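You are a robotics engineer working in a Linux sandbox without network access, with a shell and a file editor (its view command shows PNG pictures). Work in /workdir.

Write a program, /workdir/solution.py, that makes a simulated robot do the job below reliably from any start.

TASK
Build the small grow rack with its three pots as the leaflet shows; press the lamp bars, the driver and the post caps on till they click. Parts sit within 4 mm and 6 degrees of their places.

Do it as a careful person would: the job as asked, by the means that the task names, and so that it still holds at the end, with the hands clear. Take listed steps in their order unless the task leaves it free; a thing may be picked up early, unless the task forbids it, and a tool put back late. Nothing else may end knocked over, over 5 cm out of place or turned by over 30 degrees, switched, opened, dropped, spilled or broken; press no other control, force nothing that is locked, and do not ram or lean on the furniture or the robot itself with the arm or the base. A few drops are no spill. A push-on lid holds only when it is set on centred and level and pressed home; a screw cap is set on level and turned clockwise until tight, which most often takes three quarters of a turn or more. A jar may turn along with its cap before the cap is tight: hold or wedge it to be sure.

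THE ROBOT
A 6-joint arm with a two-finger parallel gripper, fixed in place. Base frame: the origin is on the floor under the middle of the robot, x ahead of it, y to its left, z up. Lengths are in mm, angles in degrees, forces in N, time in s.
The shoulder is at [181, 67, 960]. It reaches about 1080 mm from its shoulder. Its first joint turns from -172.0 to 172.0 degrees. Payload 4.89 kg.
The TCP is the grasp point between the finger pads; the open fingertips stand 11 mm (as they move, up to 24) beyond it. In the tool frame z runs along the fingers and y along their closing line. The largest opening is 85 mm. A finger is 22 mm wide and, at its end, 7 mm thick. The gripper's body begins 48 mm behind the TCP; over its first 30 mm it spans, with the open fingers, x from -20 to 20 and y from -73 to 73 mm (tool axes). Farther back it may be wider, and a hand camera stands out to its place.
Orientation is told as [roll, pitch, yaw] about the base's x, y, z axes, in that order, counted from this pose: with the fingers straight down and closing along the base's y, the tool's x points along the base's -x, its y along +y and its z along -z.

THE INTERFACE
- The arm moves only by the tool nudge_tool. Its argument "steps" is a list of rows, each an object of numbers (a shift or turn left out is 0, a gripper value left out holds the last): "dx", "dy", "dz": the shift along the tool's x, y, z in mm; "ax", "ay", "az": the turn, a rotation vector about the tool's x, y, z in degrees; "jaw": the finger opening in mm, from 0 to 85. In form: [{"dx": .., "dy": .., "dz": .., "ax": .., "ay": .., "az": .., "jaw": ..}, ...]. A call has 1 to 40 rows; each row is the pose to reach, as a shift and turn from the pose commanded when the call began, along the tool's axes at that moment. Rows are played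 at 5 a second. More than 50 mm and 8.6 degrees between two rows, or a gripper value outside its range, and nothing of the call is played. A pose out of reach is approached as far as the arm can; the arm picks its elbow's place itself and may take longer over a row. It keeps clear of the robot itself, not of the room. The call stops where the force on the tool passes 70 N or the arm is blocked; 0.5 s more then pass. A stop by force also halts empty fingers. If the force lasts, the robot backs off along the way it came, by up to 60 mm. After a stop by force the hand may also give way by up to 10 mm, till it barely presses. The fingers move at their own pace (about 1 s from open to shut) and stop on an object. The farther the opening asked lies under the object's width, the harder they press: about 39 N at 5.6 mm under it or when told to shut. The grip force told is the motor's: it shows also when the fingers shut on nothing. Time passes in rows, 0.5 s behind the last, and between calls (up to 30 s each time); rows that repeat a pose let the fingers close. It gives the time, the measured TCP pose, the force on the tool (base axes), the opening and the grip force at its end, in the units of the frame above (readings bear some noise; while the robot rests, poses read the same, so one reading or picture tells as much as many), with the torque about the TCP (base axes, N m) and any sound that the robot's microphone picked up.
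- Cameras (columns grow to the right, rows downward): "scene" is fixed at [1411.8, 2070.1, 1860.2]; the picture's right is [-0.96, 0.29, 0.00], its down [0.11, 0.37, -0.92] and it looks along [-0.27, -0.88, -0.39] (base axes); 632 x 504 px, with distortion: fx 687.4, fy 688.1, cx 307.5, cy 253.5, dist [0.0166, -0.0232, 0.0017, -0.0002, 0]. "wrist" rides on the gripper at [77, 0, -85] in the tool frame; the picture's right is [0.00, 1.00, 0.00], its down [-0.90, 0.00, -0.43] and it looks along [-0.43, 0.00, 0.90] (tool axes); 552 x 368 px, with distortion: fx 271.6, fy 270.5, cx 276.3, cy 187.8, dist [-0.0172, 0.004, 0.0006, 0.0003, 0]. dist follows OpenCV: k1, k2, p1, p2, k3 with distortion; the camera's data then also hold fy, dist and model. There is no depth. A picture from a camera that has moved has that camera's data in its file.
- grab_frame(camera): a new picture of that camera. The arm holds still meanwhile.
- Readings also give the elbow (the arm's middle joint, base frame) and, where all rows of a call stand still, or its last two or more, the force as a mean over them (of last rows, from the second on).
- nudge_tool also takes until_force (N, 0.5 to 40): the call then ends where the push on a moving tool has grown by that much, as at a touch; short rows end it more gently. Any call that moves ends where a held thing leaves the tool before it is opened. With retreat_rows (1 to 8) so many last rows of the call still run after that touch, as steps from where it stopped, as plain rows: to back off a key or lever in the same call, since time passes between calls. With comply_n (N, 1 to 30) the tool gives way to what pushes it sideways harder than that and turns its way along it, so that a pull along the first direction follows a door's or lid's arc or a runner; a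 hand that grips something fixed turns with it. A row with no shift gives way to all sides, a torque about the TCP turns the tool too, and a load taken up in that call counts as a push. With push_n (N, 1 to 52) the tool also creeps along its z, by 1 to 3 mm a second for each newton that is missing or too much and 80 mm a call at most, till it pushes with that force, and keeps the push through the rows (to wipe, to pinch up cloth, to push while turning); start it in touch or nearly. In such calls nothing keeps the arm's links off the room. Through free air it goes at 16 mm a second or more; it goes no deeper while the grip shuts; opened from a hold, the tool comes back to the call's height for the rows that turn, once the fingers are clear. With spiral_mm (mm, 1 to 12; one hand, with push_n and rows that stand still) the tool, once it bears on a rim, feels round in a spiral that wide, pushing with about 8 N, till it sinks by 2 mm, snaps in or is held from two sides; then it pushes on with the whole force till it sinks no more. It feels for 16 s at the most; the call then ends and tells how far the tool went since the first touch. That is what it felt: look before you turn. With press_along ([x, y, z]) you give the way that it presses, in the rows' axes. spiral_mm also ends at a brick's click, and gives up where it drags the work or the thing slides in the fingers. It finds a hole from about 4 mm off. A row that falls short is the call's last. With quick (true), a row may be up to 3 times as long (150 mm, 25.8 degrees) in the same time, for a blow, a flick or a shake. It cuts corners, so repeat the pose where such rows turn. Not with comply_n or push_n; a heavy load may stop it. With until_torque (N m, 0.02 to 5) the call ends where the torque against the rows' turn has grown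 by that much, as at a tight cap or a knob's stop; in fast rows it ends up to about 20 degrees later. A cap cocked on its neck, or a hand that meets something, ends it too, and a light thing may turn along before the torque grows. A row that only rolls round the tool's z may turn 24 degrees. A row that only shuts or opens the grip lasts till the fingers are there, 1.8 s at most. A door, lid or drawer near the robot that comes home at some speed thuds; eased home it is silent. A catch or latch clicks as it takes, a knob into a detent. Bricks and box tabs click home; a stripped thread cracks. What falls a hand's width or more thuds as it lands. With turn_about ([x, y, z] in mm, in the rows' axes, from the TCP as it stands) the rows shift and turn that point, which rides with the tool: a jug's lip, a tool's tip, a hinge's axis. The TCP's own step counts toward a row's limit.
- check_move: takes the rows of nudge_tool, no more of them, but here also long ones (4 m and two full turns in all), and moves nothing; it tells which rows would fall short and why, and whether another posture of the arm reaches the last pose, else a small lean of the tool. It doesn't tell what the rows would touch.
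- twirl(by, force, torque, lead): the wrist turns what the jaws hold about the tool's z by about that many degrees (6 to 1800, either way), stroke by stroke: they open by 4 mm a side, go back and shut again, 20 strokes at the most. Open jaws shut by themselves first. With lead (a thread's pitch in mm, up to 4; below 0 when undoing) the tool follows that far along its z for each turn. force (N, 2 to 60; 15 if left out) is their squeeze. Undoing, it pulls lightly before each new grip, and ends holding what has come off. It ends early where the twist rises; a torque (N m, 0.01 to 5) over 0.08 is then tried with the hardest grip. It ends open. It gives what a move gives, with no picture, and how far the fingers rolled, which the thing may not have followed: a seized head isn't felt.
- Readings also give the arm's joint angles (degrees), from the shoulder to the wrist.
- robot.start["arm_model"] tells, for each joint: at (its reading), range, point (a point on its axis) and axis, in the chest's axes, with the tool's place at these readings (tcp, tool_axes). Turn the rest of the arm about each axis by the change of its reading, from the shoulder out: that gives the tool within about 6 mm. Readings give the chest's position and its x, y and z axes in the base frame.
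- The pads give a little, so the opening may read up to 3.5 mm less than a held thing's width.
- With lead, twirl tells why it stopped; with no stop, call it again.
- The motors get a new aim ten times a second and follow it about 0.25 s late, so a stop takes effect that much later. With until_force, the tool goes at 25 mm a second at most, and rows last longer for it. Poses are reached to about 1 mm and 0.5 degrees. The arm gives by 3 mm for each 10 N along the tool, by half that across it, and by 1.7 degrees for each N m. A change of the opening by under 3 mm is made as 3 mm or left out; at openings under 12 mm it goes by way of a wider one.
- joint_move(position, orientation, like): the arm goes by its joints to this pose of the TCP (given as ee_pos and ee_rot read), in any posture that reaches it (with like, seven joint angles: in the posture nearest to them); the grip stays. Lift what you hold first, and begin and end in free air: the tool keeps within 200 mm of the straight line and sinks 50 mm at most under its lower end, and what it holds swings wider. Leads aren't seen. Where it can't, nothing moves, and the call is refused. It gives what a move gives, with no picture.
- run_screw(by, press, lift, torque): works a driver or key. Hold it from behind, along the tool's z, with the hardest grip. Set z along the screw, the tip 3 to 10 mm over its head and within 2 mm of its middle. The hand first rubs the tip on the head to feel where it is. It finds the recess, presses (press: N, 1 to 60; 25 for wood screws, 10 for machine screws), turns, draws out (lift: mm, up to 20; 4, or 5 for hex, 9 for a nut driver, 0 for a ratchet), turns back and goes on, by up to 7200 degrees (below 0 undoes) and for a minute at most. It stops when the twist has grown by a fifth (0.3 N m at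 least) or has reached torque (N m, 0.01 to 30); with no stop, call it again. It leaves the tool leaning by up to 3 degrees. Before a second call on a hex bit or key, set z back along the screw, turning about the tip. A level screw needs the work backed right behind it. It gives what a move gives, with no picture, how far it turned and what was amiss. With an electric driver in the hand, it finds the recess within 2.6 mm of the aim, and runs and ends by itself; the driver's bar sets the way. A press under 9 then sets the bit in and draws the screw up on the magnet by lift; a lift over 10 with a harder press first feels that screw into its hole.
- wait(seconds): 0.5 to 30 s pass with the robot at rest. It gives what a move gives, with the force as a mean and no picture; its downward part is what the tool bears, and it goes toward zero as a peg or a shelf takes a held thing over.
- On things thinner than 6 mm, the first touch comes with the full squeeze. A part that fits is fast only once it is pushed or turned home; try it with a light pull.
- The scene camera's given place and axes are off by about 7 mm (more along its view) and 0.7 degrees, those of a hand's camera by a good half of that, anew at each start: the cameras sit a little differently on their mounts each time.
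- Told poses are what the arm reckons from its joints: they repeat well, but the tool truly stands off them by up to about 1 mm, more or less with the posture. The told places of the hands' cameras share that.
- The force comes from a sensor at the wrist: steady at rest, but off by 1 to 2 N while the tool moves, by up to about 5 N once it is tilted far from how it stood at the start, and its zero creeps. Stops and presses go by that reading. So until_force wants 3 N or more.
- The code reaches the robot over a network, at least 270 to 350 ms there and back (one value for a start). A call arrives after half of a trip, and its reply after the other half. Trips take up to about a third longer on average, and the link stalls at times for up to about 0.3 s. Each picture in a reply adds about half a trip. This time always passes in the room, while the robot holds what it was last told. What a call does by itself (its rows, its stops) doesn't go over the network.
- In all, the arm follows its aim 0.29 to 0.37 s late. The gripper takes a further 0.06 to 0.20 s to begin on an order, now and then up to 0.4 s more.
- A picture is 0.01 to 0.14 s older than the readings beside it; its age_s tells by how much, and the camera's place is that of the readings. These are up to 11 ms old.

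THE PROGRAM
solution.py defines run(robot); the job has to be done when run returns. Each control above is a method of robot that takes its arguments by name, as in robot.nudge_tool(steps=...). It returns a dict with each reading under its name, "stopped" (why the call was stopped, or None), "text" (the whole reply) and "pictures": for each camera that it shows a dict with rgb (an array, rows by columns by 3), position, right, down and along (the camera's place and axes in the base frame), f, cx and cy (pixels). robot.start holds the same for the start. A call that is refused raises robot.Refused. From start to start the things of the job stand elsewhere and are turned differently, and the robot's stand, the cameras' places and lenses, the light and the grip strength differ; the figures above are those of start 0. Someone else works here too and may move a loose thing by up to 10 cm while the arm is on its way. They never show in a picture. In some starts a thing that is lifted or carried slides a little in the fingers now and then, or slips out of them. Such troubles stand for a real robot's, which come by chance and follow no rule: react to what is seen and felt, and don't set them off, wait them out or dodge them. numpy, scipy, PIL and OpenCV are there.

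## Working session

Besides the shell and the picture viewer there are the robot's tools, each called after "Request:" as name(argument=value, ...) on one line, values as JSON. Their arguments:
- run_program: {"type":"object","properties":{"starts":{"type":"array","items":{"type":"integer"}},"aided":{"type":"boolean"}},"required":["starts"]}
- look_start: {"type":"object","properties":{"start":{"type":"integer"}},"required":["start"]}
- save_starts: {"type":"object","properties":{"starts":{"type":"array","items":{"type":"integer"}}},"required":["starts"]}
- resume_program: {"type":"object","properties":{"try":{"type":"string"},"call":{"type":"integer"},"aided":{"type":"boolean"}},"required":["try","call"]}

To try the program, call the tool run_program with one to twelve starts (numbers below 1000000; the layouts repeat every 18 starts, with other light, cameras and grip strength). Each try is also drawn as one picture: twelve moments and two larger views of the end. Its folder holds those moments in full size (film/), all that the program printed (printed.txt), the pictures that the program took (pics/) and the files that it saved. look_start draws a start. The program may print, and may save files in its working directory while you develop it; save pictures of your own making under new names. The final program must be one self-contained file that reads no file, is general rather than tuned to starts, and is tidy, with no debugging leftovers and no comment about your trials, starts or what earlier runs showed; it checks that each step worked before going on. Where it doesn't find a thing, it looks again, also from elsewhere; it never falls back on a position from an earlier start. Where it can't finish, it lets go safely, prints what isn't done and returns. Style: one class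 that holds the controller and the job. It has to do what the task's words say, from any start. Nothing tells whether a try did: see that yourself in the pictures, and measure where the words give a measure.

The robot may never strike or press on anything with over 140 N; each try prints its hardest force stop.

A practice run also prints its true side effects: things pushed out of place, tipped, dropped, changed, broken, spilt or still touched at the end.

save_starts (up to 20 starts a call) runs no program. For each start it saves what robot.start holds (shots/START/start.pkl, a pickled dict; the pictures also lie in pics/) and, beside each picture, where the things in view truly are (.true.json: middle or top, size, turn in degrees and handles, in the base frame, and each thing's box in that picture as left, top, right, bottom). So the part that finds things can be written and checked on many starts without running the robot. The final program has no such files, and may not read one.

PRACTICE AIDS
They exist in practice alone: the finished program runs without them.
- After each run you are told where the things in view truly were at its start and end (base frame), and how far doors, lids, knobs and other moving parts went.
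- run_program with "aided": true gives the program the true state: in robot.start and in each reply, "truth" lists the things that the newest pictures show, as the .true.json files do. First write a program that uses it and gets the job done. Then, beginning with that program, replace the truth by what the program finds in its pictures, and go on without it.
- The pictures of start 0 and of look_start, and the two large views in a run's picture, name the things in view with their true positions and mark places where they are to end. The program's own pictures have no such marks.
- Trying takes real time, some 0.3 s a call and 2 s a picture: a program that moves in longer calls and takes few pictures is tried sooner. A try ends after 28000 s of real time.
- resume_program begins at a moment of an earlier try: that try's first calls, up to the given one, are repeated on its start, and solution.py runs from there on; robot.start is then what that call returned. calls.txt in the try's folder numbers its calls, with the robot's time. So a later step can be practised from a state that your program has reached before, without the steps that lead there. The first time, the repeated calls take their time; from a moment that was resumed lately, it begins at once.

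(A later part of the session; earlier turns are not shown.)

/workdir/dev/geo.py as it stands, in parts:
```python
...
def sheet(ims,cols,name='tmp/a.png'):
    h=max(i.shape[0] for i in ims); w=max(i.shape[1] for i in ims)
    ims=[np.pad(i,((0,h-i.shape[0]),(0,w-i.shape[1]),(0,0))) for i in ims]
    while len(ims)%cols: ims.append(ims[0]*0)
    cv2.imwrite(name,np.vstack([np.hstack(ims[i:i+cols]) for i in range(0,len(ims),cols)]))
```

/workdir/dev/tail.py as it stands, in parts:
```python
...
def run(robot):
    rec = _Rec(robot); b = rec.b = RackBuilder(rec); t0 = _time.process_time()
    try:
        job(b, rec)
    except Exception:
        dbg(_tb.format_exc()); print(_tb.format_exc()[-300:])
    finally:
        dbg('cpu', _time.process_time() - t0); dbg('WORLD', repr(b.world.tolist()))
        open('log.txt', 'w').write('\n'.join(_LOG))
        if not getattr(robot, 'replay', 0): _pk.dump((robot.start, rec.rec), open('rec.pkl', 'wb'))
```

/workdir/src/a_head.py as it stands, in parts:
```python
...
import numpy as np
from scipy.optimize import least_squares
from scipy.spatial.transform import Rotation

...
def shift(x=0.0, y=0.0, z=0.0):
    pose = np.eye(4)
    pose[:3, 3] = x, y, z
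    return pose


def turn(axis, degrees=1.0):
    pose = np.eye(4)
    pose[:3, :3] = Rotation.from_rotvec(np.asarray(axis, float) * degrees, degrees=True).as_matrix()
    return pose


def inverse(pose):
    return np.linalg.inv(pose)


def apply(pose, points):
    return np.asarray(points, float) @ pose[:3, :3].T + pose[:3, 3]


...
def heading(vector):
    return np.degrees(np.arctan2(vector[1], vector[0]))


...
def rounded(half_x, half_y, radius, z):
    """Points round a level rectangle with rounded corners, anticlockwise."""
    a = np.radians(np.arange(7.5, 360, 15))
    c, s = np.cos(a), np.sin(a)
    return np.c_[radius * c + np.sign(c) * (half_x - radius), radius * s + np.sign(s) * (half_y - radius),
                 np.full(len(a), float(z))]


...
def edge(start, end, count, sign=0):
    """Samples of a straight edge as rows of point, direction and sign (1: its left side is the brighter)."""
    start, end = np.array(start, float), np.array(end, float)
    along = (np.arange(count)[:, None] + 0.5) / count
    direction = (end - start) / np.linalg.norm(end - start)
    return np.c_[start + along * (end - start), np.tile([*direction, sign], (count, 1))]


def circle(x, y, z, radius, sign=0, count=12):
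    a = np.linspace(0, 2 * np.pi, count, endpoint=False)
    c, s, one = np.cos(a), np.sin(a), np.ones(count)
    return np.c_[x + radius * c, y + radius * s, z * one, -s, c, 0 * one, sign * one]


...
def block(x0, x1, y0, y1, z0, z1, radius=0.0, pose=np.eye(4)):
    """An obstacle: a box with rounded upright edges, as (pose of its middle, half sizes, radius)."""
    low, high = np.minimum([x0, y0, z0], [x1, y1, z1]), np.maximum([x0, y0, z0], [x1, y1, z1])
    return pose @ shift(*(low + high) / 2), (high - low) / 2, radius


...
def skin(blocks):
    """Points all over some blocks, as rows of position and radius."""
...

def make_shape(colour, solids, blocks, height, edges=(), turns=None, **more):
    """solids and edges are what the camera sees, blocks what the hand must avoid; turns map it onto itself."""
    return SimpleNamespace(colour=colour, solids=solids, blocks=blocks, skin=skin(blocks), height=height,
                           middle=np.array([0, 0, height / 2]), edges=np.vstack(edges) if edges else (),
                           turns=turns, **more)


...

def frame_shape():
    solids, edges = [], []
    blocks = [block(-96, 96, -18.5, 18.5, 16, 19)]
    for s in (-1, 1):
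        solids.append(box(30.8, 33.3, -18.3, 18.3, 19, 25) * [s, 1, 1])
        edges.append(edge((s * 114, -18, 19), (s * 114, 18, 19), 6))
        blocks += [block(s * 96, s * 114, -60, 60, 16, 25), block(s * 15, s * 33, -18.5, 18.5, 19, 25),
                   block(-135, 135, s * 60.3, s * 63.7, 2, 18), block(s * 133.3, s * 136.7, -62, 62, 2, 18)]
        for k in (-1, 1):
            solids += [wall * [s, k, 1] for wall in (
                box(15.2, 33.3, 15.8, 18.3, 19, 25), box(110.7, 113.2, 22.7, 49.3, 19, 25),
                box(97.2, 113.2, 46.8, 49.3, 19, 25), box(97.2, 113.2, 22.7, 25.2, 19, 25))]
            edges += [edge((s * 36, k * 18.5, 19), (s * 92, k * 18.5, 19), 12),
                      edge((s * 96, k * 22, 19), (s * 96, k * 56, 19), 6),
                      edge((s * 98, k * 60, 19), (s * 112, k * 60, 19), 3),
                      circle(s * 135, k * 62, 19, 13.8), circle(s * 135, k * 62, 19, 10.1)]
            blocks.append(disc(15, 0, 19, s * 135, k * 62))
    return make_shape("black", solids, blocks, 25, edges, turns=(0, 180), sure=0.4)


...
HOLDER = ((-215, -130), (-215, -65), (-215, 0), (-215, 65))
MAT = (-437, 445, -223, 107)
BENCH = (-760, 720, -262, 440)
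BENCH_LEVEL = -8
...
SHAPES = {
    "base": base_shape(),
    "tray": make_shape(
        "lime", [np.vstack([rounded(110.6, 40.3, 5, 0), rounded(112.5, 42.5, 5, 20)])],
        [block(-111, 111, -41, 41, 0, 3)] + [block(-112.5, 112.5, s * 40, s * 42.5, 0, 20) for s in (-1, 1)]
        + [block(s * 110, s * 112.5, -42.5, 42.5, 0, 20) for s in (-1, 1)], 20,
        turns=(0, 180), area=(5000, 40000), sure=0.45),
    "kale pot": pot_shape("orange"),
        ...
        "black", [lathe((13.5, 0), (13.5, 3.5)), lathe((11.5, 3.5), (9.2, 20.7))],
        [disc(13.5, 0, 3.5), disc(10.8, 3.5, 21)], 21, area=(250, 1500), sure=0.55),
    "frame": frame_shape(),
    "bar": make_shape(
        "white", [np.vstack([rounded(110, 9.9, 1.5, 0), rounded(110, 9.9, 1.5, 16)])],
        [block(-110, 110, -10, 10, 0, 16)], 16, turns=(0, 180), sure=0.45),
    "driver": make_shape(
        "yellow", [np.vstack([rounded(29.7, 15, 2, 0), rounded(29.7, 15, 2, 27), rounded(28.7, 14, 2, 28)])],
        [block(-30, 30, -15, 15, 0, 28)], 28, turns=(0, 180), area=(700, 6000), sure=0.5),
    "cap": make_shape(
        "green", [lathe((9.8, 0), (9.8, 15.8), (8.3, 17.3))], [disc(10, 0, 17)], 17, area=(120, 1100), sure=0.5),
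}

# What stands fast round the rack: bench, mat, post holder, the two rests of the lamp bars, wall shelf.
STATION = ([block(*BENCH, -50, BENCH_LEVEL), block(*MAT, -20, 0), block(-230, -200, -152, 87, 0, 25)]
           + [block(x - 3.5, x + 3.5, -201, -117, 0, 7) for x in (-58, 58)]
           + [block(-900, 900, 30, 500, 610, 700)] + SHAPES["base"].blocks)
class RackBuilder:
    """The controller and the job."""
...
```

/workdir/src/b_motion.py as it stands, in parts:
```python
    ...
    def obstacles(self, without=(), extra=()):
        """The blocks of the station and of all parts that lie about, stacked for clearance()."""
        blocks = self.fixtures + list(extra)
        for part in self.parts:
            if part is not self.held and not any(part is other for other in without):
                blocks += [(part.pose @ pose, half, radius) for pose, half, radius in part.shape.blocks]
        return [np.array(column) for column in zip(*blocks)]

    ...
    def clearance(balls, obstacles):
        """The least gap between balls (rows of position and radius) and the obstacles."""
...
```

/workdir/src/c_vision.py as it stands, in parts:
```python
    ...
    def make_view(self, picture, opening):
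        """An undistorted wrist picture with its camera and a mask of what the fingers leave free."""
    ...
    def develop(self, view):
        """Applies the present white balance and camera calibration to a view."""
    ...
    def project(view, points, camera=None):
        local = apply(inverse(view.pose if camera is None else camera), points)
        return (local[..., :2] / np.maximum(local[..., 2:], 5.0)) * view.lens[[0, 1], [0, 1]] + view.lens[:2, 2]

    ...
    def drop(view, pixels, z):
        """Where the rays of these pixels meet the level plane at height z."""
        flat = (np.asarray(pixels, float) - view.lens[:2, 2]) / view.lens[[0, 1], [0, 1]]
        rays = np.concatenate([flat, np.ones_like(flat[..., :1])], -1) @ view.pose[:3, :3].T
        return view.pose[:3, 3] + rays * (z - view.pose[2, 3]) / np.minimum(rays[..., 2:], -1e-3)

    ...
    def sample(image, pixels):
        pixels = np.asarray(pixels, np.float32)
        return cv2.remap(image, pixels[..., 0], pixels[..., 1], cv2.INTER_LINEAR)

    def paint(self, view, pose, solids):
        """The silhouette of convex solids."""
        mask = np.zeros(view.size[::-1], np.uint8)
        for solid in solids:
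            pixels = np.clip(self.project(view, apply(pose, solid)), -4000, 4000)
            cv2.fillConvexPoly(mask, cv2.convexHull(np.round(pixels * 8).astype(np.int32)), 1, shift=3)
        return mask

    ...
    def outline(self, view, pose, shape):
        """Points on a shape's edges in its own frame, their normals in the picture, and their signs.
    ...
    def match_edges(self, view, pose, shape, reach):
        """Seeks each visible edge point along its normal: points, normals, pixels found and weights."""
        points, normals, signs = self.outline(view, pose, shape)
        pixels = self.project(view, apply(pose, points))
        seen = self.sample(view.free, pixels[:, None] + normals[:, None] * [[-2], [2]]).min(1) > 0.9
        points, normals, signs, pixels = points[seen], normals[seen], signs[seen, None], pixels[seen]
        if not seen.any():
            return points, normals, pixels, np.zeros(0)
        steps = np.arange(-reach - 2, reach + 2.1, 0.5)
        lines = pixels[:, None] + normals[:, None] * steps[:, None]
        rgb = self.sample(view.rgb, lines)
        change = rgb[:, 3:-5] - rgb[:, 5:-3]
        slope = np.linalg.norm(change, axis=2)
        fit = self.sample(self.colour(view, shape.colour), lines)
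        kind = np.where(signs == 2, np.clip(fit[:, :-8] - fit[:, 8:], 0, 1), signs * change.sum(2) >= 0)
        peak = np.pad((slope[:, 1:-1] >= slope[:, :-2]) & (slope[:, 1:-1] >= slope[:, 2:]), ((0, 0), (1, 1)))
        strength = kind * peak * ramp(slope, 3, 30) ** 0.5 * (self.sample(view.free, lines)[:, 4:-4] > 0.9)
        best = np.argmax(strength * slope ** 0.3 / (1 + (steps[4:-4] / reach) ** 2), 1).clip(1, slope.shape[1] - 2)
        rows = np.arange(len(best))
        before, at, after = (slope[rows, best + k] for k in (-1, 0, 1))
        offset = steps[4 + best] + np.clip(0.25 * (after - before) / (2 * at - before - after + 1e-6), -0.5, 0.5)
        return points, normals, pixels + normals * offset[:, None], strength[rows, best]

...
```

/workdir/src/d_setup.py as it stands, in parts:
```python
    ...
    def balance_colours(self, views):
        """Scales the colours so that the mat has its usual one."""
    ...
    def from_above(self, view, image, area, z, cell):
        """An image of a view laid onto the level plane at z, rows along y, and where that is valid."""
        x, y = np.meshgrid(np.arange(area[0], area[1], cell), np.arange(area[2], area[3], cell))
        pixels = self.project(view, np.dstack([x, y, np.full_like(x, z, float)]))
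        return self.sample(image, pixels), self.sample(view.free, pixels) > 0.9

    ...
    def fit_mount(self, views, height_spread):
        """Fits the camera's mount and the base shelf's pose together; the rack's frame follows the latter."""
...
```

```bash
cd /workdir && ls -la runs/009_start6; grep '^E' runs/009_start6/log.txt | cut -c1-200
```

```text
total 1172
drwxr-xr-x  4 agent agent    4096 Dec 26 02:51 .
drwxr-xr-x 26 agent agent    4096 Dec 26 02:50 ..
-rw-r--r--  1 agent agent    1269 Jan  1  1970 calls.txt
drwxr-xr-x  2 agent agent    4096 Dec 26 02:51 film
-rw-r--r--  1 agent agent 1130338 Jan  1  1970 film.png
-rw-r--r--  1 agent agent    7618 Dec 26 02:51 log.txt
drwxr-xr-x  2 agent agent    4096 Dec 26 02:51 pics
-rw-r--r--  1 agent agent       0 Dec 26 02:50 printed.txt
-rw-r--r--  1 agent agent   40524 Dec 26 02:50 solution.py
E arrive [-0.03 -0.31 -0.19] [ 0.2  -0.1   0.18] [-45.5, 25.9, 0.0, 104.1, 130.2, 90.1, -0.9]
E hold [ 0.04 -0.38 -0.09] [ 0.2  -0.1   0.08] [-45.5, 25.9, 0.0, 104.1, 130.2, 90.1, -0.9]
E x+.25 [-0.28 -0.31 -0.09] [ 0.2  -0.1   0.08] [-45.5, 25.9, 0.0, 104.1, 130.2, 90.1, -0.9]
E x+.25 [-0.46 -0.38 -0.09] [ 0.2  -0.1   0.08] [-45.5, 25.9, 0.0, 104.1, 130.2, 90.1, -0.9]
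E x+.25 [-0.71 -0.38 -0.09] [ 0.2  -0.1   0.08] [-45.5, 25.9, 0.0, 104.1, 130.2, 90.1, -0.9]
E x+.25 [-0.18  0.26  0.01] [ 0.2  -0.1   0.08] [-45.6, 25.9, 0.0, 104.1, 130.2, 90.1, -0.9]
E x+.25 [-0.5   0.19  0.01] [ 0.2  -0.1   0.08] [-45.6, 25.9, 0.0, 104.1, 130.2, 90.1, -0.9]
E x+.25 [-0.75  0.19  0.01] [ 0.2  -0.1   0.08] [-45.6, 25.9, 0.0, 104.1, 130.2, 90.1, -0.9]
E x+.25 [-1.    0.19  0.01] [ 0.2  -0.1   0.08] [-45.6, 25.9, 0.0, 104.1, 130.2, 90.1, -0.9]
E x+.25 [-1.25  0.19  0.01] [ 0.2  -0.1   0.08] [-45.6, 25.9, 0.0, 104.1, 130.2, 90.1, -0.9]
E z-.25 [-1.25  0.19  0.26] [ 0.2  -0.1   0.08] [-45.6, 25.9, 0.0, 104.1, 130.2, 90.1, -0.9]
E z-.25 [-1.18  0.26  0.51] [ 0.2  -0.1   0.08] [-45.6, 25.9, 0.0, 104.1, 130.2, 90.1, -0.9]
E z-.25 [-0.61 -0.59 -0.04] [ 0.2  -0.1   0.08] [-45.6, 25.9, 0.0, 104.3, 130.4, 90.1, -1.0]
E z-.25 [-0.68 -0.67  0.11] [ 0.2  -0.1   0.08] [-45.6, 25.9, 0.0, 104.3, 130.4, 90.1, -1.0]
E z-.25 [-0.68 -0.67  0.36] [ 0.2  -0.1   0.08] [-45.6, 25.9, 0.0, 104.3, 130.4, 90.1, -1.0]
E z-.25 [-0.68 -0.67  0.61] [ 0.2  -0.1   0.08] [-45.6, 25.9, 0.0, 104.3, 130.4, 90.1, -1.0]
E rx [-0.68 -0.67  0.61] [0.2  0.05 0.08] [-45.6, 25.9, 0.0, 104.3, 130.4, 90.1, -1.0]
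E rx [-0.68 -0.67  0.61] [0.2  0.2  0.08] [-45.6, 25.9, 0.0, 104.3, 130.4, 90.1, -1.0]
E rx [-0.68 -0.67  0.61] [0.2  0.35 0.08] [-45.6, 25.9, 0.0, 104.3, 130.4, 90.1, -1.0]
E rx [-0.05 -0.03  0.41] [-0.1  -0.2   0.18] [-45.4, 26.1, 0.0, 104.0, 130.0, 90.8, -0.8]
E rx [-0.12  0.04  0.41] [-0.1  -0.05  0.08] [-45.4, 26.1, 0.0, 104.0, 130.0, 90.8, -0.8]
E rx [-0.12  0.04  0.41] [-0.1   0.1   0.08] [-45.4, 26.1, 0.0, 104.0, 130.0, 90.8, -0.8]
E back [-0.31  0.54  0.01] [-0.   -0.1  -0.12] [-45.5, 26.0, 0.0, 103.9, 129.9, 90.1, -0.6]
E back [-0.59  0.26  0.01] [-0.2  -0.   -0.02] [-45.5, 26.0, 0.0, 103.8, 129.7, 90.0, -0.7]
E back [-0.24  0.47  1.01] [ 0.2  -0.1  -0.02] [-45.5, 25.8, 0.0, 104.1, 130.1, 90.1, -0.7]
E back [-0.31  0.26  0.21] [-0.    0.2  -0.02] [-45.6, 25.9, 0.0, 103.9, 129.9, 89.8, -0.8]
E down slow [-0.31 -0.16  0.31] [-0.    0.2  -0.12] [-45.6, 25.9, 0.0, 104.0, 129.9, 89.8, -0.7]
E down slow [-0.66 -0.09  0.31] [-0.    0.2  -0.12] [-45.6, 25.9, 0.0, 104.0, 129.9, 89.8, -0.7]
E down slow [-0.45 -0.16  0.21] [-0.    0.2  -0.12] [-45.6, 25.9, 0.0, 104.1, 129.9, 89.8, -0.7]
E down slow [-0.87  0.12  0.41] [-0.    0.2  -0.12] [-45.6, 25.9, 0.0, 104.0, 129.9, 89.8, -0.7]
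```

```bash
cd /workdir
sed -i "s/if not getattr(robot, 'replay', 0):/if type(robot).__name__ != 'Replay':/" dev/tail.py
cat > dev/off.py <<'E'
import sys,glob,pickle,time
sys.path.insert(0,'/workdir/dev')
import geo
src=''.join(open(f).read() for f in sorted(glob.glob('/workdir/src/[a-y]_*.py')))
exec(compile(src,'/workdir/tmp/all.py','exec')); open('/workdir/tmp/all.py','w').write(src)
def _f(T): return f"[{T[0,3]:.1f} {T[1,3]:.1f} {T[2,3]:.1f}|{' '.join('%.1f' % a for a in Rotation.from_matrix(T[:3,:3]).as_euler('xyz', degrees=True))}]"
def fmt(*a): return ' '.join(_f(x) if isinstance(x, np.ndarray) and x.shape == (4, 4) else str(np.round(x, 2)) if isinstance(x, (np.ndarray, float,np.floating)) else str(x) for x in a)
VERB=[0]
def dbg(*a):
    if VERB[0]: print(fmt(*a))
NM={'drip tray':'tray','tapered collar':'collar','lamp frame':'frame','lamp bar':'bar','clip-on driver':'driver','chrome post':'post','post cap':'cap'}
def load(n):
    d=pickle.load(open(f'/workdir/data/s{n}.pkl','rb')); st=pickle.load(open(f'/workdir/shots/{n}/start.pkl','rb'))
    b=RackBuilder(SimpleNamespace(start=st))
    vs=[b.make_view(s['pic'],85) for s in d]
    for v,s in zip(vs,d): v.name=s['name']
    b.balance_colours(vs[:4])
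    o=d[4]['o']; c=o+(-215*geo.U+130*geo.V); W=shift(c[0],c[1],748)@turn(Z,-135)
    b.world=inverse(W); b.finger_margin=7
    for v in vs: b.develop(v)
    b.fit_mount(vs[5:8]+vs[9:13],0.2); b.fit_mount(vs[5:8]+vs[9:13],0.2)
    for v in vs: b.develop(v)
    tr={}
    for t in d[4]['all']+[t for s in d for t in (s['truth'] or [])]:
        tr[(t['name'],tuple(t['centre']))]=t
    truth=[SimpleNamespace(name=NM.get(t['name'],t['name']),c=apply(b.world,t['centre']),yaw=(t['yaw']+135+180)%360-180,tilt=t['tilt'],z=np.array(t['foot_top_z'])-748) for t in tr.values()]
    b.fixtures=list(STATION)
    return b,vs,truth
def mosaic(b,vs,z,area=(-560,560,-300,260),cell=1.0,img=None):
    acc=0;w=0
    for v in vs:
        im,ok=b.from_above(v,v.rgb if img is None else img(v),area,z,cell)
        x,y=np.meshgrid(np.arange(area[0],area[1],cell),np.arange(area[2],area[3],cell))
        k=ok/(1+((x-v.pose[0,3])**2+(y-v.pose[1,3])**2)/100**2)**4
        acc=acc+im.reshape(*k.shape,-1)*k[...,None]; w=w+k[...,None]
    return np.clip(acc/(w+1e-12),0,255).astype(np.uint8)[::-1,:,::-1]
def overlay(b,v,items,scale=2):
    im=cv2.resize(np.clip(v.rgb,0,255).astype(np.uint8)[:,:,::-1],None,fx=scale,fy=scale,interpolation=cv2.INTER_CUBIC).copy()
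    for shape,pose in items:
        pts=b.outline(v,pose,shape)[0]
        for p in (b.project(v,apply(pose,pts))+.5)*scale-.5:
            if abs(p).max()<5000: cv2.circle(im,tuple(np.round(p).astype(int)),1 if scale>1 else 0,(0,0,255),-1)
    return im
def crop(b,v,items,centre,half,size=300):
    c=b.project(v,np.array(centre,float)); r=half*v.lens[0,0]/np.linalg.norm(v.pose[:3,3]-centre); s=size/2/r
    M=np.array([[s,0,size/2-s*c[0]],[0,s,size/2-s*c[1]]])
    im=cv2.warpAffine(np.clip((v.rgb/255)**.75*255,0,255).astype(np.uint8)[:,:,::-1].copy(),M,(size,size),flags=cv2.INTER_CUBIC)
    for shape,pose in items:
        for p in b.project(v,apply(pose,b.outline(v,pose,shape)[0]))@M[:,:2].T+M[:,2]:
            if abs(p).max()<5000: cv2.circle(im,tuple(np.round(p).astype(int)),1,(0,0,255),-1)
    return im
E
cat > tmp/t.py <<'E'
exec(open('dev/off.py').read())
ims=[]
for n in (0,14):
    b,vs,tr=load(n); print(fmt(b.mount_error,inverse(b.world)),[fmt(v.pose[:3,3].round()) for v in vs[4:9]],[t.name for t in tr if t.name=='cap'])
    ims.append(mosaic(b,vs[4:9],10))
geo.sheet(ims,1)
E
python3 tmp/t.py
```

```text
[-0.0 -1.3 -4.0|-0.1 0.3 -0.1] [792.0 -339.0 747.9|0.0 0.0 -135.0] ['[-414. -286.  307.]', '[-214. -200.  346.]', '[   5. -201.  345.]', '[ 225. -201.  345.]', '[ 425. -201.  344.]'] []
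[-4.5 1.0 2.8|-0.7 0.1 -0.2] [686.1 -303.0 747.7|0.0 0.0 -134.9] ['[-410. -196.  341.]', '[-210. -196.  341.]', '[   9. -196.  341.]', '[ 230. -196.  341.]', '[ 430. -197.  341.]'] []
```

View /workdir/tmp/a.png

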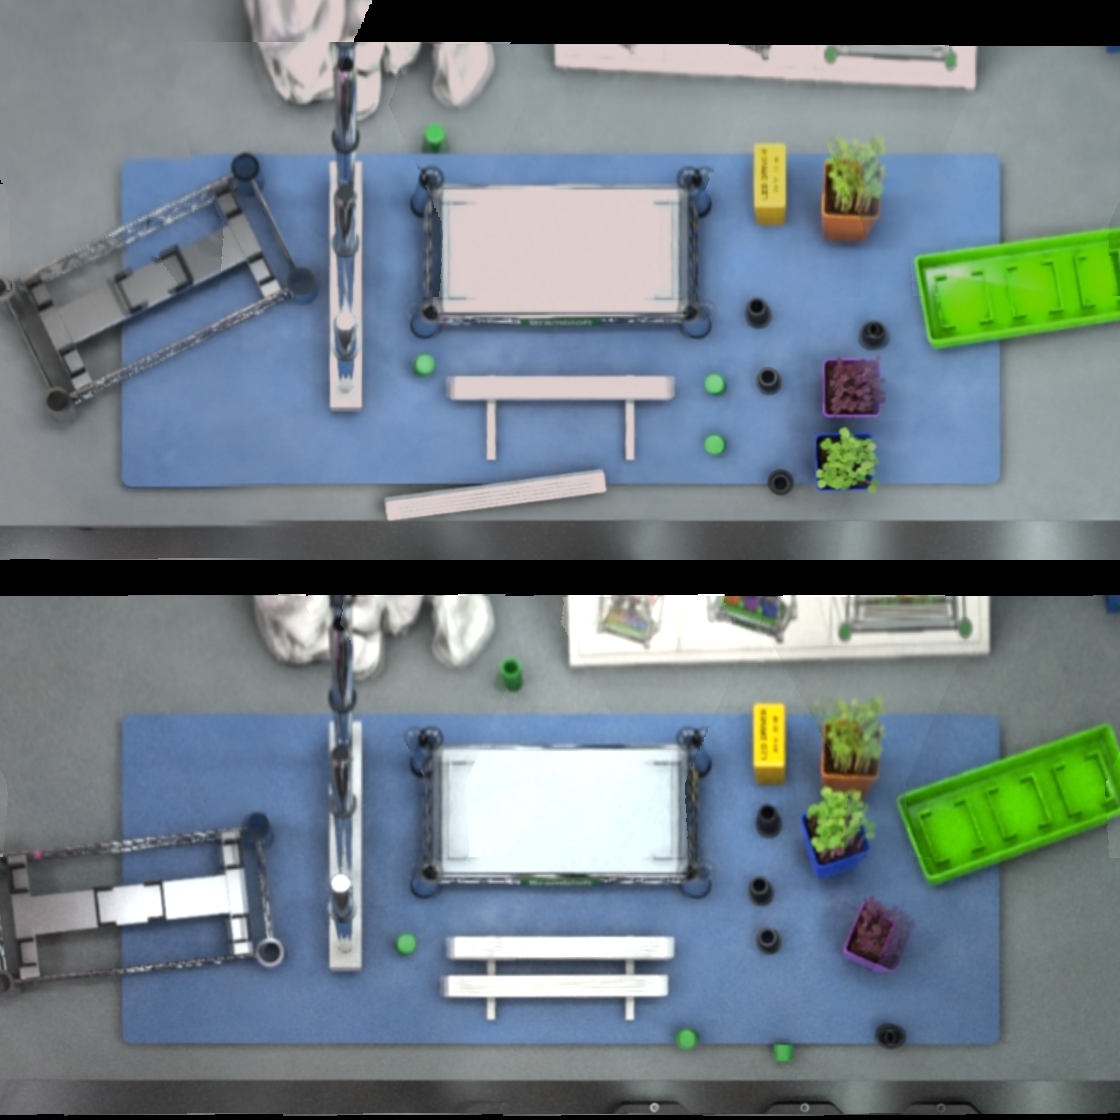

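```bash
cd /workdir && cat > src/e_find.py <<'E'
    # ---------------------------------------------------------------- finding the parts

    def mosaic(self, views, images, z, cell):
        """Images laid onto the bench's plan at height z, each spot taken from the cameras most nearly over it."""
        x, y = np.meshgrid(np.arange(*BENCH[:2], cell), np.arange(*BENCH[2:], cell))
        total, weights = 0.0, 1e-12
        for view, image in zip(views, images):
            laid, valid = self.from_above(view, image, BENCH, z, cell)
            weight = valid / (1 + ((x - view.pose[0, 3]) ** 2 + (y - view.pose[1, 3]) ** 2) / 100 ** 2) ** 4
            total, weights = total + np.atleast_3d(laid) * weight[..., None], weights + weight[..., None]
        return (total / weights).astype(np.float32)

    def spot_long(self, views, shape, cell=2.0):
        """Rough poses of a long part, from how its plan matches the edges that are seen from above."""
        z, by_colour = shape.plan[0, 2], shape.colour is not None
        plan = self.mosaic(views, [self.colour(v, shape.colour) if by_colour else v.rgb for v in views], z - 2, cell)
        slopes = np.atleast_3d(cv2.Sobel(plan, -1, 1, 0) + 1j * cv2.Sobel(plan, -1, 0, 1)) / 8
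        field = slopes[..., 0] if by_colour else (slopes ** 2).sum(2)
        field = gaussian_filter(field / (abs(field) + (0.15 if by_colour else 60)), 1.0)
        spectrum = fft2(field.astype(np.complex64), (384, 768))
        best, yaws = np.zeros(field.shape), np.zeros(field.shape)
        for yaw in np.arange(0, 180, 1.5):
            points, along = apply(turn(Z, yaw), shape.plan[:, :3]), apply(turn(Z, yaw), shape.plan[:, 3:6])
            template = np.zeros(spectrum.shape, np.complex64)
            columns, rows = np.round(points[:, :2] / cell).astype(int).T
            np.add.at(template, (rows, columns), (1j * along[:, 0] - along[:, 1]) ** (1 if by_colour else 2))
            score = ifft2(spectrum * fft2(template).conj()).real[:len(field), :field.shape[1]] / len(points)
            best, yaws = np.maximum(best, score), np.where(score > best, yaw, yaws)
        rows, columns = np.nonzero((best == maximum_filter(best, 7)) & (best > 0.12))
        poses = []
        for k in np.argsort(-best[rows, columns])[:40]:
            x, y = BENCH[0] + cell * columns[k], BENCH[2] + cell * rows[k]
            poses.append(self.set_down(shape, shift(x, y) @ turn(Z, yaws[rows[k], columns[k]])))
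        return poses

    def spot_small(self, views, shape):
        """Rough poses of a small part, from the patches of its colour."""
        found = []
        for view in views:
            fit = self.colour(view, shape.colour) * view.free
            mask = cv2.morphologyEx((fit > 0.5).astype(np.uint8), cv2.MORPH_CLOSE, np.ones((5, 5), np.uint8))
            _, _, stats, middles = cv2.connectedComponentsWithStats(mask)
            for pixels, middle in zip(stats[1:, cv2.CC_STAT_AREA], middles[1:]):
                place = self.drop(view, middle, shape.height / 2)
                area = pixels * (np.linalg.norm(place - view.pose[:3, 3]) / view.lens[0, 0]) ** 2
                if shape.area[0] < area < shape.area[1] and self.on_bench(place):
                    found.append(max((self.slide(view, shape, self.set_down(shape, shift(*place) @ attitude))
                                      for attitude in shape.attitudes), key=lambda item: item[0]))
        return [pose for score, pose in sorted(found, key=lambda item: -item[0]) if score > 0.15]

    def slide(self, view, shape, pose):
        """Shifts a pose level to where its silhouette matches the shape's colour best. Gives the match too."""
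        middle = apply(pose, shape.middle)
        mask = self.paint(view, pose, shape.solids).astype(np.float32)
        left, top, width, height = cv2.boundingRect(mask.astype(np.uint8))
        if width == 0:
            return 0.0, pose
        pad, reach = 8, max(width, height) // 2
        mask = np.pad(mask[top:top + height, left:left + width], pad)
        kernel = mask - cv2.GaussianBlur(mask, (0, 0), 2.5)
        image = np.pad(self.colour(view, shape.colour), pad + reach)
        scores = cv2.matchTemplate(image[top:top + len(mask) + 2 * reach, left:left + mask.shape[1] + 2 * reach],
                                   kernel, cv2.TM_CCORR) / np.sum(kernel * mask)
        _, score, _, at = cv2.minMaxLoc(scores)
        return score, shift(*(self.drop(view, self.project(view, middle) + at - reach, middle[2]) - middle)) @ pose

    @staticmethod
    def on_bench(place):
        return BENCH[0] < place[0] < BENCH[1] and BENCH[2] - 5 < place[1] < BENCH[3]

    @staticmethod
    def ground(points):
        """The height of the bench, the mat or the bars' rests under some points."""
        x, y = points[..., 0], points[..., 1]
        on_mat = (MAT[0] < x) & (x < MAT[1]) & (MAT[2] < y) & (y < MAT[3])
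        return np.where(on_mat, np.where((abs(abs(x) - 58) < 4) & (abs(y + 159) < 42), 7.0, 0.0), BENCH_LEVEL)

    def set_down(self, shape, pose):
        """A pose moved up or down until the part just bears on what is under it."""
        points = apply(pose, shape.hull)
        return shift(z=np.max(self.ground(points) - points[:, 2])) @ pose

    def seeing(self, views, point, most=3):
        """The views that show a point, the nearest first."""
        views = [view for view in views if self.sample(view.free, self.project(view, [[point]]))[0, 0] > 0.9]
        return sorted(views, key=lambda view: np.linalg.norm(view.pose[:3, 3] - point))[:most]

    def vacant(self, shape, pose):
        """Whether a part could lie there: on the bench, and not inside anything else."""
        middle = apply(pose, shape.middle)
        core = np.c_[apply(pose, shape.core), np.zeros(len(shape.core))]
        return self.on_bench(middle) and self.clearance(core, self.obstacles()) > 2

    def detect(self, views, name, count):
        """Adds up to count parts of a kind that the views show and that aren't known yet."""
        shape, fits = SHAPES[name], []
        for pose in (self.spot_small if shape.area else self.spot_long)(views, shape):
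            middle = apply(pose, shape.middle)
            if self.vacant(shape, pose) and len(fits) < count + 4 and all(
                    met < shape.sure or np.linalg.norm(apply(other, shape.middle) - middle) > 12 for other, met in fits):
                fits.append(self.fit(self.seeing(views, middle), shape, pose, (5, 5, 3, 2, 2, 6), (6, 4, 3, 3)))
        for pose, met in sorted(fits, key=lambda item: -item[1]):
            dbg('detect', name, pose, met, self.vacant(shape, pose))
            if count and met > shape.sure and self.vacant(shape, pose):
                self.parts.append(SimpleNamespace(name=name, shape=shape, pose=pose, grip=None, fitted=False))
                count -= 1

    def map_background(self, views):
        """Blocks for the leaflet and the cloth, from where broad white begins behind the mat."""
        cell = 4
        white = self.mosaic(views, [self.colour(view, "white") for view in views], BENCH_LEVEL, cell)[..., 0] > 0.4
        white[:(MAT[3] + 8 - BENCH[2]) // cell] = False
        white = cv2.morphologyEx(white.astype(np.uint8), cv2.MORPH_CLOSE, np.ones((3, 3), np.uint8))
        white = cv2.morphologyEx(white, cv2.MORPH_OPEN, np.ones((5, 9), np.uint8))
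        blocks = [block(*BENCH[:2], 250, 440, 0, 330)]
        for column in range(0, white.shape[1], 10):
            rows = np.nonzero(white[:, column:column + 10].any(1))[0]
            if len(rows):
                x, y = BENCH[0] + column * cell, BENCH[2] + rows[0] * cell
                blocks += [block(x, x + 10 * cell, y + back, 440, BENCH_LEVEL, top)
                           for back, top in ((0, 35), (18, 110), (58, 330))]
        return blocks

E
python3 - <<'E'
s=open('/workdir/src/a_head.py').read()
s=s.replace("from scipy.optimize import least_squares\n","from scipy.fft import fft2, ifft2\nfrom scipy.ndimage import gaussian_filter, maximum_filter\n")
old=s[s.index('def make_shape'):s.index('def frame_shape')]
new='''def oblong(half_x, half_y, z):
    """Samples of the edges of a level rectangle, anticlockwise."""
    corners = np.array([(half_x, -half_y, z), (half_x, half_y, z), (-half_x, half_y, z), (-half_x, -half_y, z)])
    return np.vstack([edge(a, b, int(np.linalg.norm(b - a) / 4)) for a, b in zip(corners, np.roll(corners, -1, 0))])


def make_shape(colour, solids, blocks, height, edges=(), turns=None, area=None, **more):
    """What the program knows of a kind of part.

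    solids and edges are what the camera sees, blocks what the hand must avoid. turns are the angles about z
    that map it onto itself (None: all). A small part is sought by the area of its colour in mm2 and in
    its attitudes, a long one by its plan. sure is the share of its edges that must be seen.
    """
    points = skin(blocks)
    length = max(points[:, 0].max() - 15, 0)
    return SimpleNamespace(
        colour=colour, solids=solids, blocks=blocks, skin=points, hull=points[:, :3], height=height,
        middle=np.array([0, 0, height / 2]), core=np.linspace((-length, 0, height / 2), (length, 0, height / 2), 9),
        edges=np.vstack(edges) if edges else (), turns=turns, area=area, **more)


def attitudes(tilts, span, step):
    """Orientations of a part that is tipped over by some angles and then faces any way."""
    return [turn(Z, yaw) @ turn(X, tilt) for tilt in tilts for yaw in range(0, span, step)]


def pot_shape(colour):
    return make_shape(colour, [np.vstack([rounded(21, 21, 4, 0), rounded(26, 26, 4, 42)])],
                      [block(-22, 22, -22, 22, 0, 20, 4), block(-26, 26, -26, 26, 20, 66, 4)], 42,
                      turns=(0, 90, 180, 270), area=(150, 9000), attitudes=attitudes([0], 90, 10), sure=0.2)


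'''
s=s.replace(old,new)
s=s.replace('''    return make_shape("black", solids, blocks, 25, edges, turns=(0, 180), sure=0.4)''','''    rails = [edge((-115, y, 19), (115, y, 19), 12) for y in (-62, 62)]
    return make_shape(None, solids, blocks, 25, edges, turns=(0, 180), plan=np.vstack(edges + rails), sure=0.4)''')
s=s.replace('turns=(0, 180), area=(5000, 40000), sure=0.45)','turns=(0, 180), plan=oblong(113, 43, 14), sure=0.45)')
s=s.replace('21, area=(250, 1500), sure=0.55)','21, area=(250, 1500),\n        attitudes=[np.eye(4), turn(X, 180)] + attitudes([101.7], 360, 30), sure=0.55)')
s=s.replace('16, turns=(0, 180), sure=0.45)','16, turns=(0, 180), plan=oblong(110, 10.5, 16), sure=0.45)')
s=s.replace('area=(700, 6000), sure=0.5)','area=(700, 6000),\n        attitudes=attitudes([0], 180, 10), sure=0.5)')
s=s.replace('17, area=(120, 1100), sure=0.5)','17, area=(120, 1100),\n        attitudes=[np.eye(4)] + attitudes([90], 180, 20), sure=0.5)')
s=s.replace('''# What stands fast''','''PARTS = {"frame": 1, "tray": 1, "kale pot": 1, "shiso pot": 1, "radish pot": 1, "bar": 2, "driver": 1, "collar": 4,
         "cap": 4}

# What stands fast''')
open('/workdir/src/a_head.py','w').write(s)
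s=open('/workdir/src/c_vision.py').read()
s=s.replace('fit = self.sample(self.colour(view, shape.colour), lines)','fit = self.sample(self.colour(view, shape.colour or "black"), lines)')
open('/workdir/src/c_vision.py','w').write(s)
E
cat > dev/det.py <<'E'
exec(open('dev/off.py').read())
VERB[0]=len(sys.argv)>2
ims=[]
for n in eval(sys.argv[1]):
    b,vs,tr=load(n); sv=vs[4:9]; t0=time.time()
    b.fixtures=STATION+b.map_background(sv)
    b.parts=[SimpleNamespace(name='post',shape=SHAPES['post'],pose=shift(x,y)) for x,y in HOLDER]
    o=f'{n}:'
    for name,c in PARTS.items():
        b.detect(sv,name,c); ps=[p for p in b.parts if p.name==name]
        if len(ps)<c: o+=f' {name} MISSING{c-len(ps)}'
        for p in ps:
            ts=[t for t in tr if t.name==name]
            m=apply(p.pose,p.shape.middle)
            if name=='cap':
                o+=f' cap({m[0]:.0f},{m[1]:.0f}'+(',lying)' if p.pose[2,2]<.8 else ')'); continue
            t=min(ts,key=lambda t:np.linalg.norm(t.c-m)); e=np.linalg.norm((t.c-m)[:2])
            per=360/len(p.shape.turns) if p.shape.turns else 1
            ey=(heading(p.pose[:3,0])-t.yaw+per/2)%per-per/2
            if e>3 or abs(ey)>3: o+=f' {name} ERR {e:.1f} {ey:.0f}'
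    print(o,f'{time.time()-t0:.1f}s')
    im=mosaic(b,sv,10,(-640,640,-300,260),2.0).copy()
    for p in b.parts:
        for q in apply(p.pose,p.shape.hull): cv2.circle(im,(int((q[0]+640)/2),int((260-q[1])/2)),0,(0,0,255),-1)
    for P,h,r in b.fixtures[len(STATION):]:
        if P[2,3]<30: cv2.line(im,(int((P[0,3]-h[0]+640)/2),int((260-P[1,3]+h[1])/2)),(int((P[0,3]+h[0]+640)/2),int((260-P[1,3]+h[1])/2)),(255,0,255))
    ims.append(im)
geo.sheet(ims,2)
E
python3 dev/det.py "range(18)"
```

```text
Traceback (most recent call last):
  File "/workdir/dev/det.py", line 10, in <module>
    b.detect(sv,name,c); ps=[p for p in b.parts if p.name==name]
    ~~~~~~~~^^^^^^^^^^^
  File "/workdir/tmp/all.py", line 873, in detect
    fits.append(self.fit(self.seeing(views, middle), shape, pose, (5, 5, 3, 2, 2, 6), (6, 4, 3, 3)))
                ~~~~~~~~^^^^^^^^^^^^^^^^^^^^^^^^^^^^^^^^^^^^^^^^^^^^^^^^^^^^^^^^^^^^^^^^^^^^^^^^^^^
  File "/workdir/tmp/all.py", line 648, in fit
    numbers, met = self.adjust(views, shape, lambda n, view: (moved(n), view.pose), spread, reaches)
                   ~~~~~~~~~~~^^^^^^^^^^^^^^^^^^^^^^^^^^^^^^^^^^^^^^^^^^^^^^^^^^^^^^^^^^^^^^^^^^^^^^
  File "/workdir/tmp/all.py", line 625, in adjust
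    strength = np.concatenate([f[3] for f in found])
ValueError: need at least one array to concatenate
```

```bash
cd /workdir && python3 - <<'E'
s=open('/workdir/src/c_vision.py').read()
s=s.replace("strength = np.concatenate([f[3] for f in found])","strength = np.concatenate([[]] + [f[3] for f in found])")
open('/workdir/src/c_vision.py','w').write(s)
E
python3 dev/det.py "range(18)"
```

```text
0: kale pot ERR 8.7 1 collar MISSING2 cap MISSING1 cap(155,-185) cap(-137,-106,lying) cap(155,-126,lying) 2.7s
1: bar MISSING1 driver ERR 3.3 1 collar MISSING1 collar ERR 3.6 -0 cap(166,-202) cap(-155,-185) cap(-180,-144) cap(210,-131,lying) 2.5s
2: kale pot ERR 8.1 4 bar MISSING1 collar MISSING3 collar ERR 3.1 -0 cap(211,-221) cap(-95,-165,lying) cap(129,-200,lying) cap(-144,-110,lying) 2.5s
3: collar MISSING1 cap(-145,-249) cap(196,-222) cap(137,-124,lying) cap(-154,-126,lying) 2.7s
4: kale pot ERR 6.3 1 collar MISSING3 cap(-161,-246) cap(-139,-143) cap(155,-185) cap(142,-145,lying) 2.8s
5: kale pot ERR 12.5 -8 bar MISSING1 collar MISSING1 cap(155,-185) cap(-30,-184) cap(155,-126) cap(-182,-130) 2.6s
6: kale pot MISSING1 bar ERR 3.2 0 driver ERR 3.3 0 collar MISSING1 collar ERR 3.5 0 cap(-122,-169) cap(160,103,lying) cap(162,-141,lying) cap(-155,-126,lying) 2.7s
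7: tray ERR 3.1 -0 kale pot ERR 9.4 2 collar MISSING1 collar ERR 3.1 0 cap(155,-185) cap(308,-215) cap(24,-240) cap(-155,-126,lying) 2.7s
8: kale pot MISSING1 driver ERR 3.2 0 collar MISSING3 collar ERR 5.1 -0 cap MISSING1 cap(164,-152) cap(157,110,lying) cap(-155,-126,lying) 2.7s
9: driver ERR 3.0 0 collar MISSING4 cap(-242,-248) cap(340,-201) cap(155,-126,lying) cap(-156,-145,lying) 2.7s
10: kale pot ERR 8.4 1 collar MISSING4 cap(-174,-72,lying) cap(155,-185,lying) cap(155,-125,lying) cap(-135,-234,lying) 2.6s
11: kale pot ERR 10.0 -1 collar MISSING2 collar ERR 3.1 0 cap(155,-185) cap(300,-220) cap(-179,0,lying) cap(-170,-99,lying) 2.6s
12: kale pot ERR 15.0 -6 collar MISSING2 cap(138,-215) cap(1,-242) cap(150,-108,lying) cap(-143,-109,lying) 2.7s
13: kale pot ERR 7.3 5 collar MISSING1 collar ERR 4.4 -0 cap(-191,-214) cap(155,-152) cap(254,-222) cap(-176,-40,lying) 2.9s
14: kale pot MISSING1 collar MISSING1 collar ERR 3.6 -0 cap MISSING1 cap(127,-219,lying) cap(223,-234) cap(-155,-126,lying) 2.8s
15: kale pot ERR 6.8 4 collar MISSING3 collar ERR 3.9 -0 cap(-124,-243,lying) cap(340,-201) cap(166,-104,lying) cap(-149,-110,lying) 2.7s
16: collar MISSING2 collar ERR 5.9 0 cap(-242,-201) cap(155,-185) cap(155,-125,lying) cap(-144,-145,lying) 2.6s
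17: kale pot MISSING1 collar MISSING2 cap(155,-185) cap(-176,-141) cap(-100,-223,lying) cap(155,-125,lying) 2.8s
```

```bash
cd /workdir && python3 dev/det.py "[0]" v | cut -c1-100 | head -60; cat > tmp/t.py <<'E'
exec(open('dev/off.py').read())
ims=[]
for n in (0,9):
    b,vs,tr=load(n); sv=vs[4:9]
    for t in [t for t in tr if t.name in('collar','kale pot')][:5]:
        sh=SHAPES[t.name]; P=shift(*t.c[:2],t.z[0])@turn(Z,t.yaw); v=b.seeing(sv,t.c)[0]
        P2,met=b.fit(b.seeing(sv,t.c),sh,P,(5,5,3,2,2,6),(6,4,3,3)); print(fmt(t.name,P,P2,met,b.slide(v,sh,P)[0]))
        ims.append(crop(b,v,[(sh,P2)],t.c,sh.height*1.3,200))
        v.rgb=np.dstack([b.colour(v,sh.colour)*255]*3); ims.append(crop(b,v,[],t.c,sh.height*1.3,200)); b.develop(v)
geo.sheet(ims,6)
E
python3 tmp/t.py
```

```text
detect frame [-406.9 -30.2 -1.1|0.2 0.1 26.1] 0.82 True
detect frame [0.4 -133.3 -2.1|-4.6 -0.7 -0.3] 0.2 True
detect frame [445.6 -3.9 -2.6|1.0 -0.2 4.6] 0.2 True
detect frame [475.2 -7.6 2.8|1.4 -0.2 7.8] 0.16 True
detect frame [10.3 -147.2 0.0|2.1 -0.2 10.4] 0.16 True
detect tray [475.6 -27.8 -5.1|-0.2 2.7 9.8] 0.95 True
detect tray [487.7 -27.4 -0.7|-0.8 0.5 9.2] 0.72 False
detect tray [443.3 -33.8 -2.2|-0.1 0.5 9.0] 0.65 True
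detect tray [523.7 -21.7 -0.8|-0.9 0.3 9.3] 0.65 True
detect tray [426.1 -37.3 0.2|-0.9 -1.5 8.2] 0.51 True
detect kale pot [284.9 53.9 0.4|0.2 -0.4 -1.5] 0.24 True
detect kale pot [287.3 50.7 -0.1|-0.1 -0.1 14.4] 0.13 False
detect shiso pot [285.5 -135.9 -0.6|0.0 -1.2 0.0] 0.63 True
detect radish pot [278.2 -201.5 1.3|-0.2 -0.6 1.0] 0.46 True
detect bar [0.0 -129.9 6.7|0.0 0.0 -0.0] 0.99 True
detect bar [-64.7 -234.5 -2.4|8.7 -1.6 7.8] 0.98 True
detect bar [-74.4 -235.8 -1.8|8.3 -1.0 7.7] 0.88 False
detect bar [-92.6 -238.1 0.4|6.5 -1.5 7.8] 0.78 False
detect bar [-30.9 -229.9 -1.2|8.4 -1.1 7.7] 0.76 False
detect bar [-90.7 -129.2 4.3|0.0 -2.5 -0.6] 0.48 False
detect driver [210.1 70.7 -0.5|0.0 1.0 90.0] 1.0 True
detect collar [220.3 -223.2 -1.8|0.3 0.6 0.5] 0.79 True
detect collar [204.1 -56.1 10.1|101.1 -0.0 -116.0] 0.57 True
detect collar [319.7 -75.2 11.3|101.3 0.1 -88.5] 0.53 True
detect collar [201.2 -116.5 10.0|101.5 0.0 61.5] 0.43 True
detect collar [223.1 -213.6 9.3|101.7 0.0 -30.4] 0.43 False
detect collar [214.7 -122.5 12.9|101.7 -0.1 -84.9] 0.43 True
detect collar [316.7 -83.6 12.5|102.0 -0.0 -150.1] 0.42 True
detect collar [637.7 115.6 6.8|101.7 0.0 60.0] 0.0 True
detect cap [155.0 -185.0 -0.1|0.5 0.1 -0.0] 0.92 True
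detect cap [-143.3 -112.1 8.6|89.9 -0.2 135.7] 0.79 True
detect cap [152.2 -117.8 9.3|90.4 -0.0 21.2] 0.7 True
detect cap [378.8 -69.3 10.4|90.0 0.0 0.4] 0.0 True
0: kale pot ERR 8.7 1 collar MISSING2 cap MISSING1 cap(155,-185) cap(-137,-106,lying) cap(155,-126,l
kale pot [285.6 45.2 0.0|0.0 0.0 -3.0] [284.9 45.9 -0.2|0.1 -0.5 -3.4] 0.27 0.29
collar [219.9 -222.7 0.0|0.0 0.0 -140.0] [220.2 -223.2 -1.9|-0.7 -0.1 -139.0] 0.79 0.42
collar [208.5 -119.5 0.0|0.0 0.0 0.0] [208.2 -120.0 -0.7|0.7 -0.0 -0.5] 0.58 0.25
collar [197.2 -51.6 0.0|0.0 0.0 -162.0] [197.3 -51.8 -1.1|-0.3 0.1 -161.8] 0.81 0.32
collar [313.2 -74.3 0.0|0.0 0.0 25.0] [313.3 -74.0 -0.7|0.1 -0.3 25.7] 0.74 0.33
kale pot [279.1 61.8 0.0|0.0 0.0 72.0] [280.3 60.3 -0.0|-0.1 -0.3 73.8] 0.24 0.28
collar [198.1 -223.3 0.0|0.0 0.0 15.0] [198.8 -223.3 -0.8|0.5 -0.3 15.7] 0.73 0.23
collar [207.2 -170.2 0.0|0.0 0.0 -133.0] [208.0 -170.2 -1.0|0.2 -0.4 -133.4] 0.62 0.18
collar [207.8 -60.6 0.0|0.0 0.0 0.0] [208.0 -60.4 -1.2|0.5 0.3 0.1] 0.58 0.24
collar [207.1 -0.5 0.0|0.0 0.0 0.0] [207.7 -0.2 -0.5|0.3 -0.1 -0.3] 0.75 0.29
```

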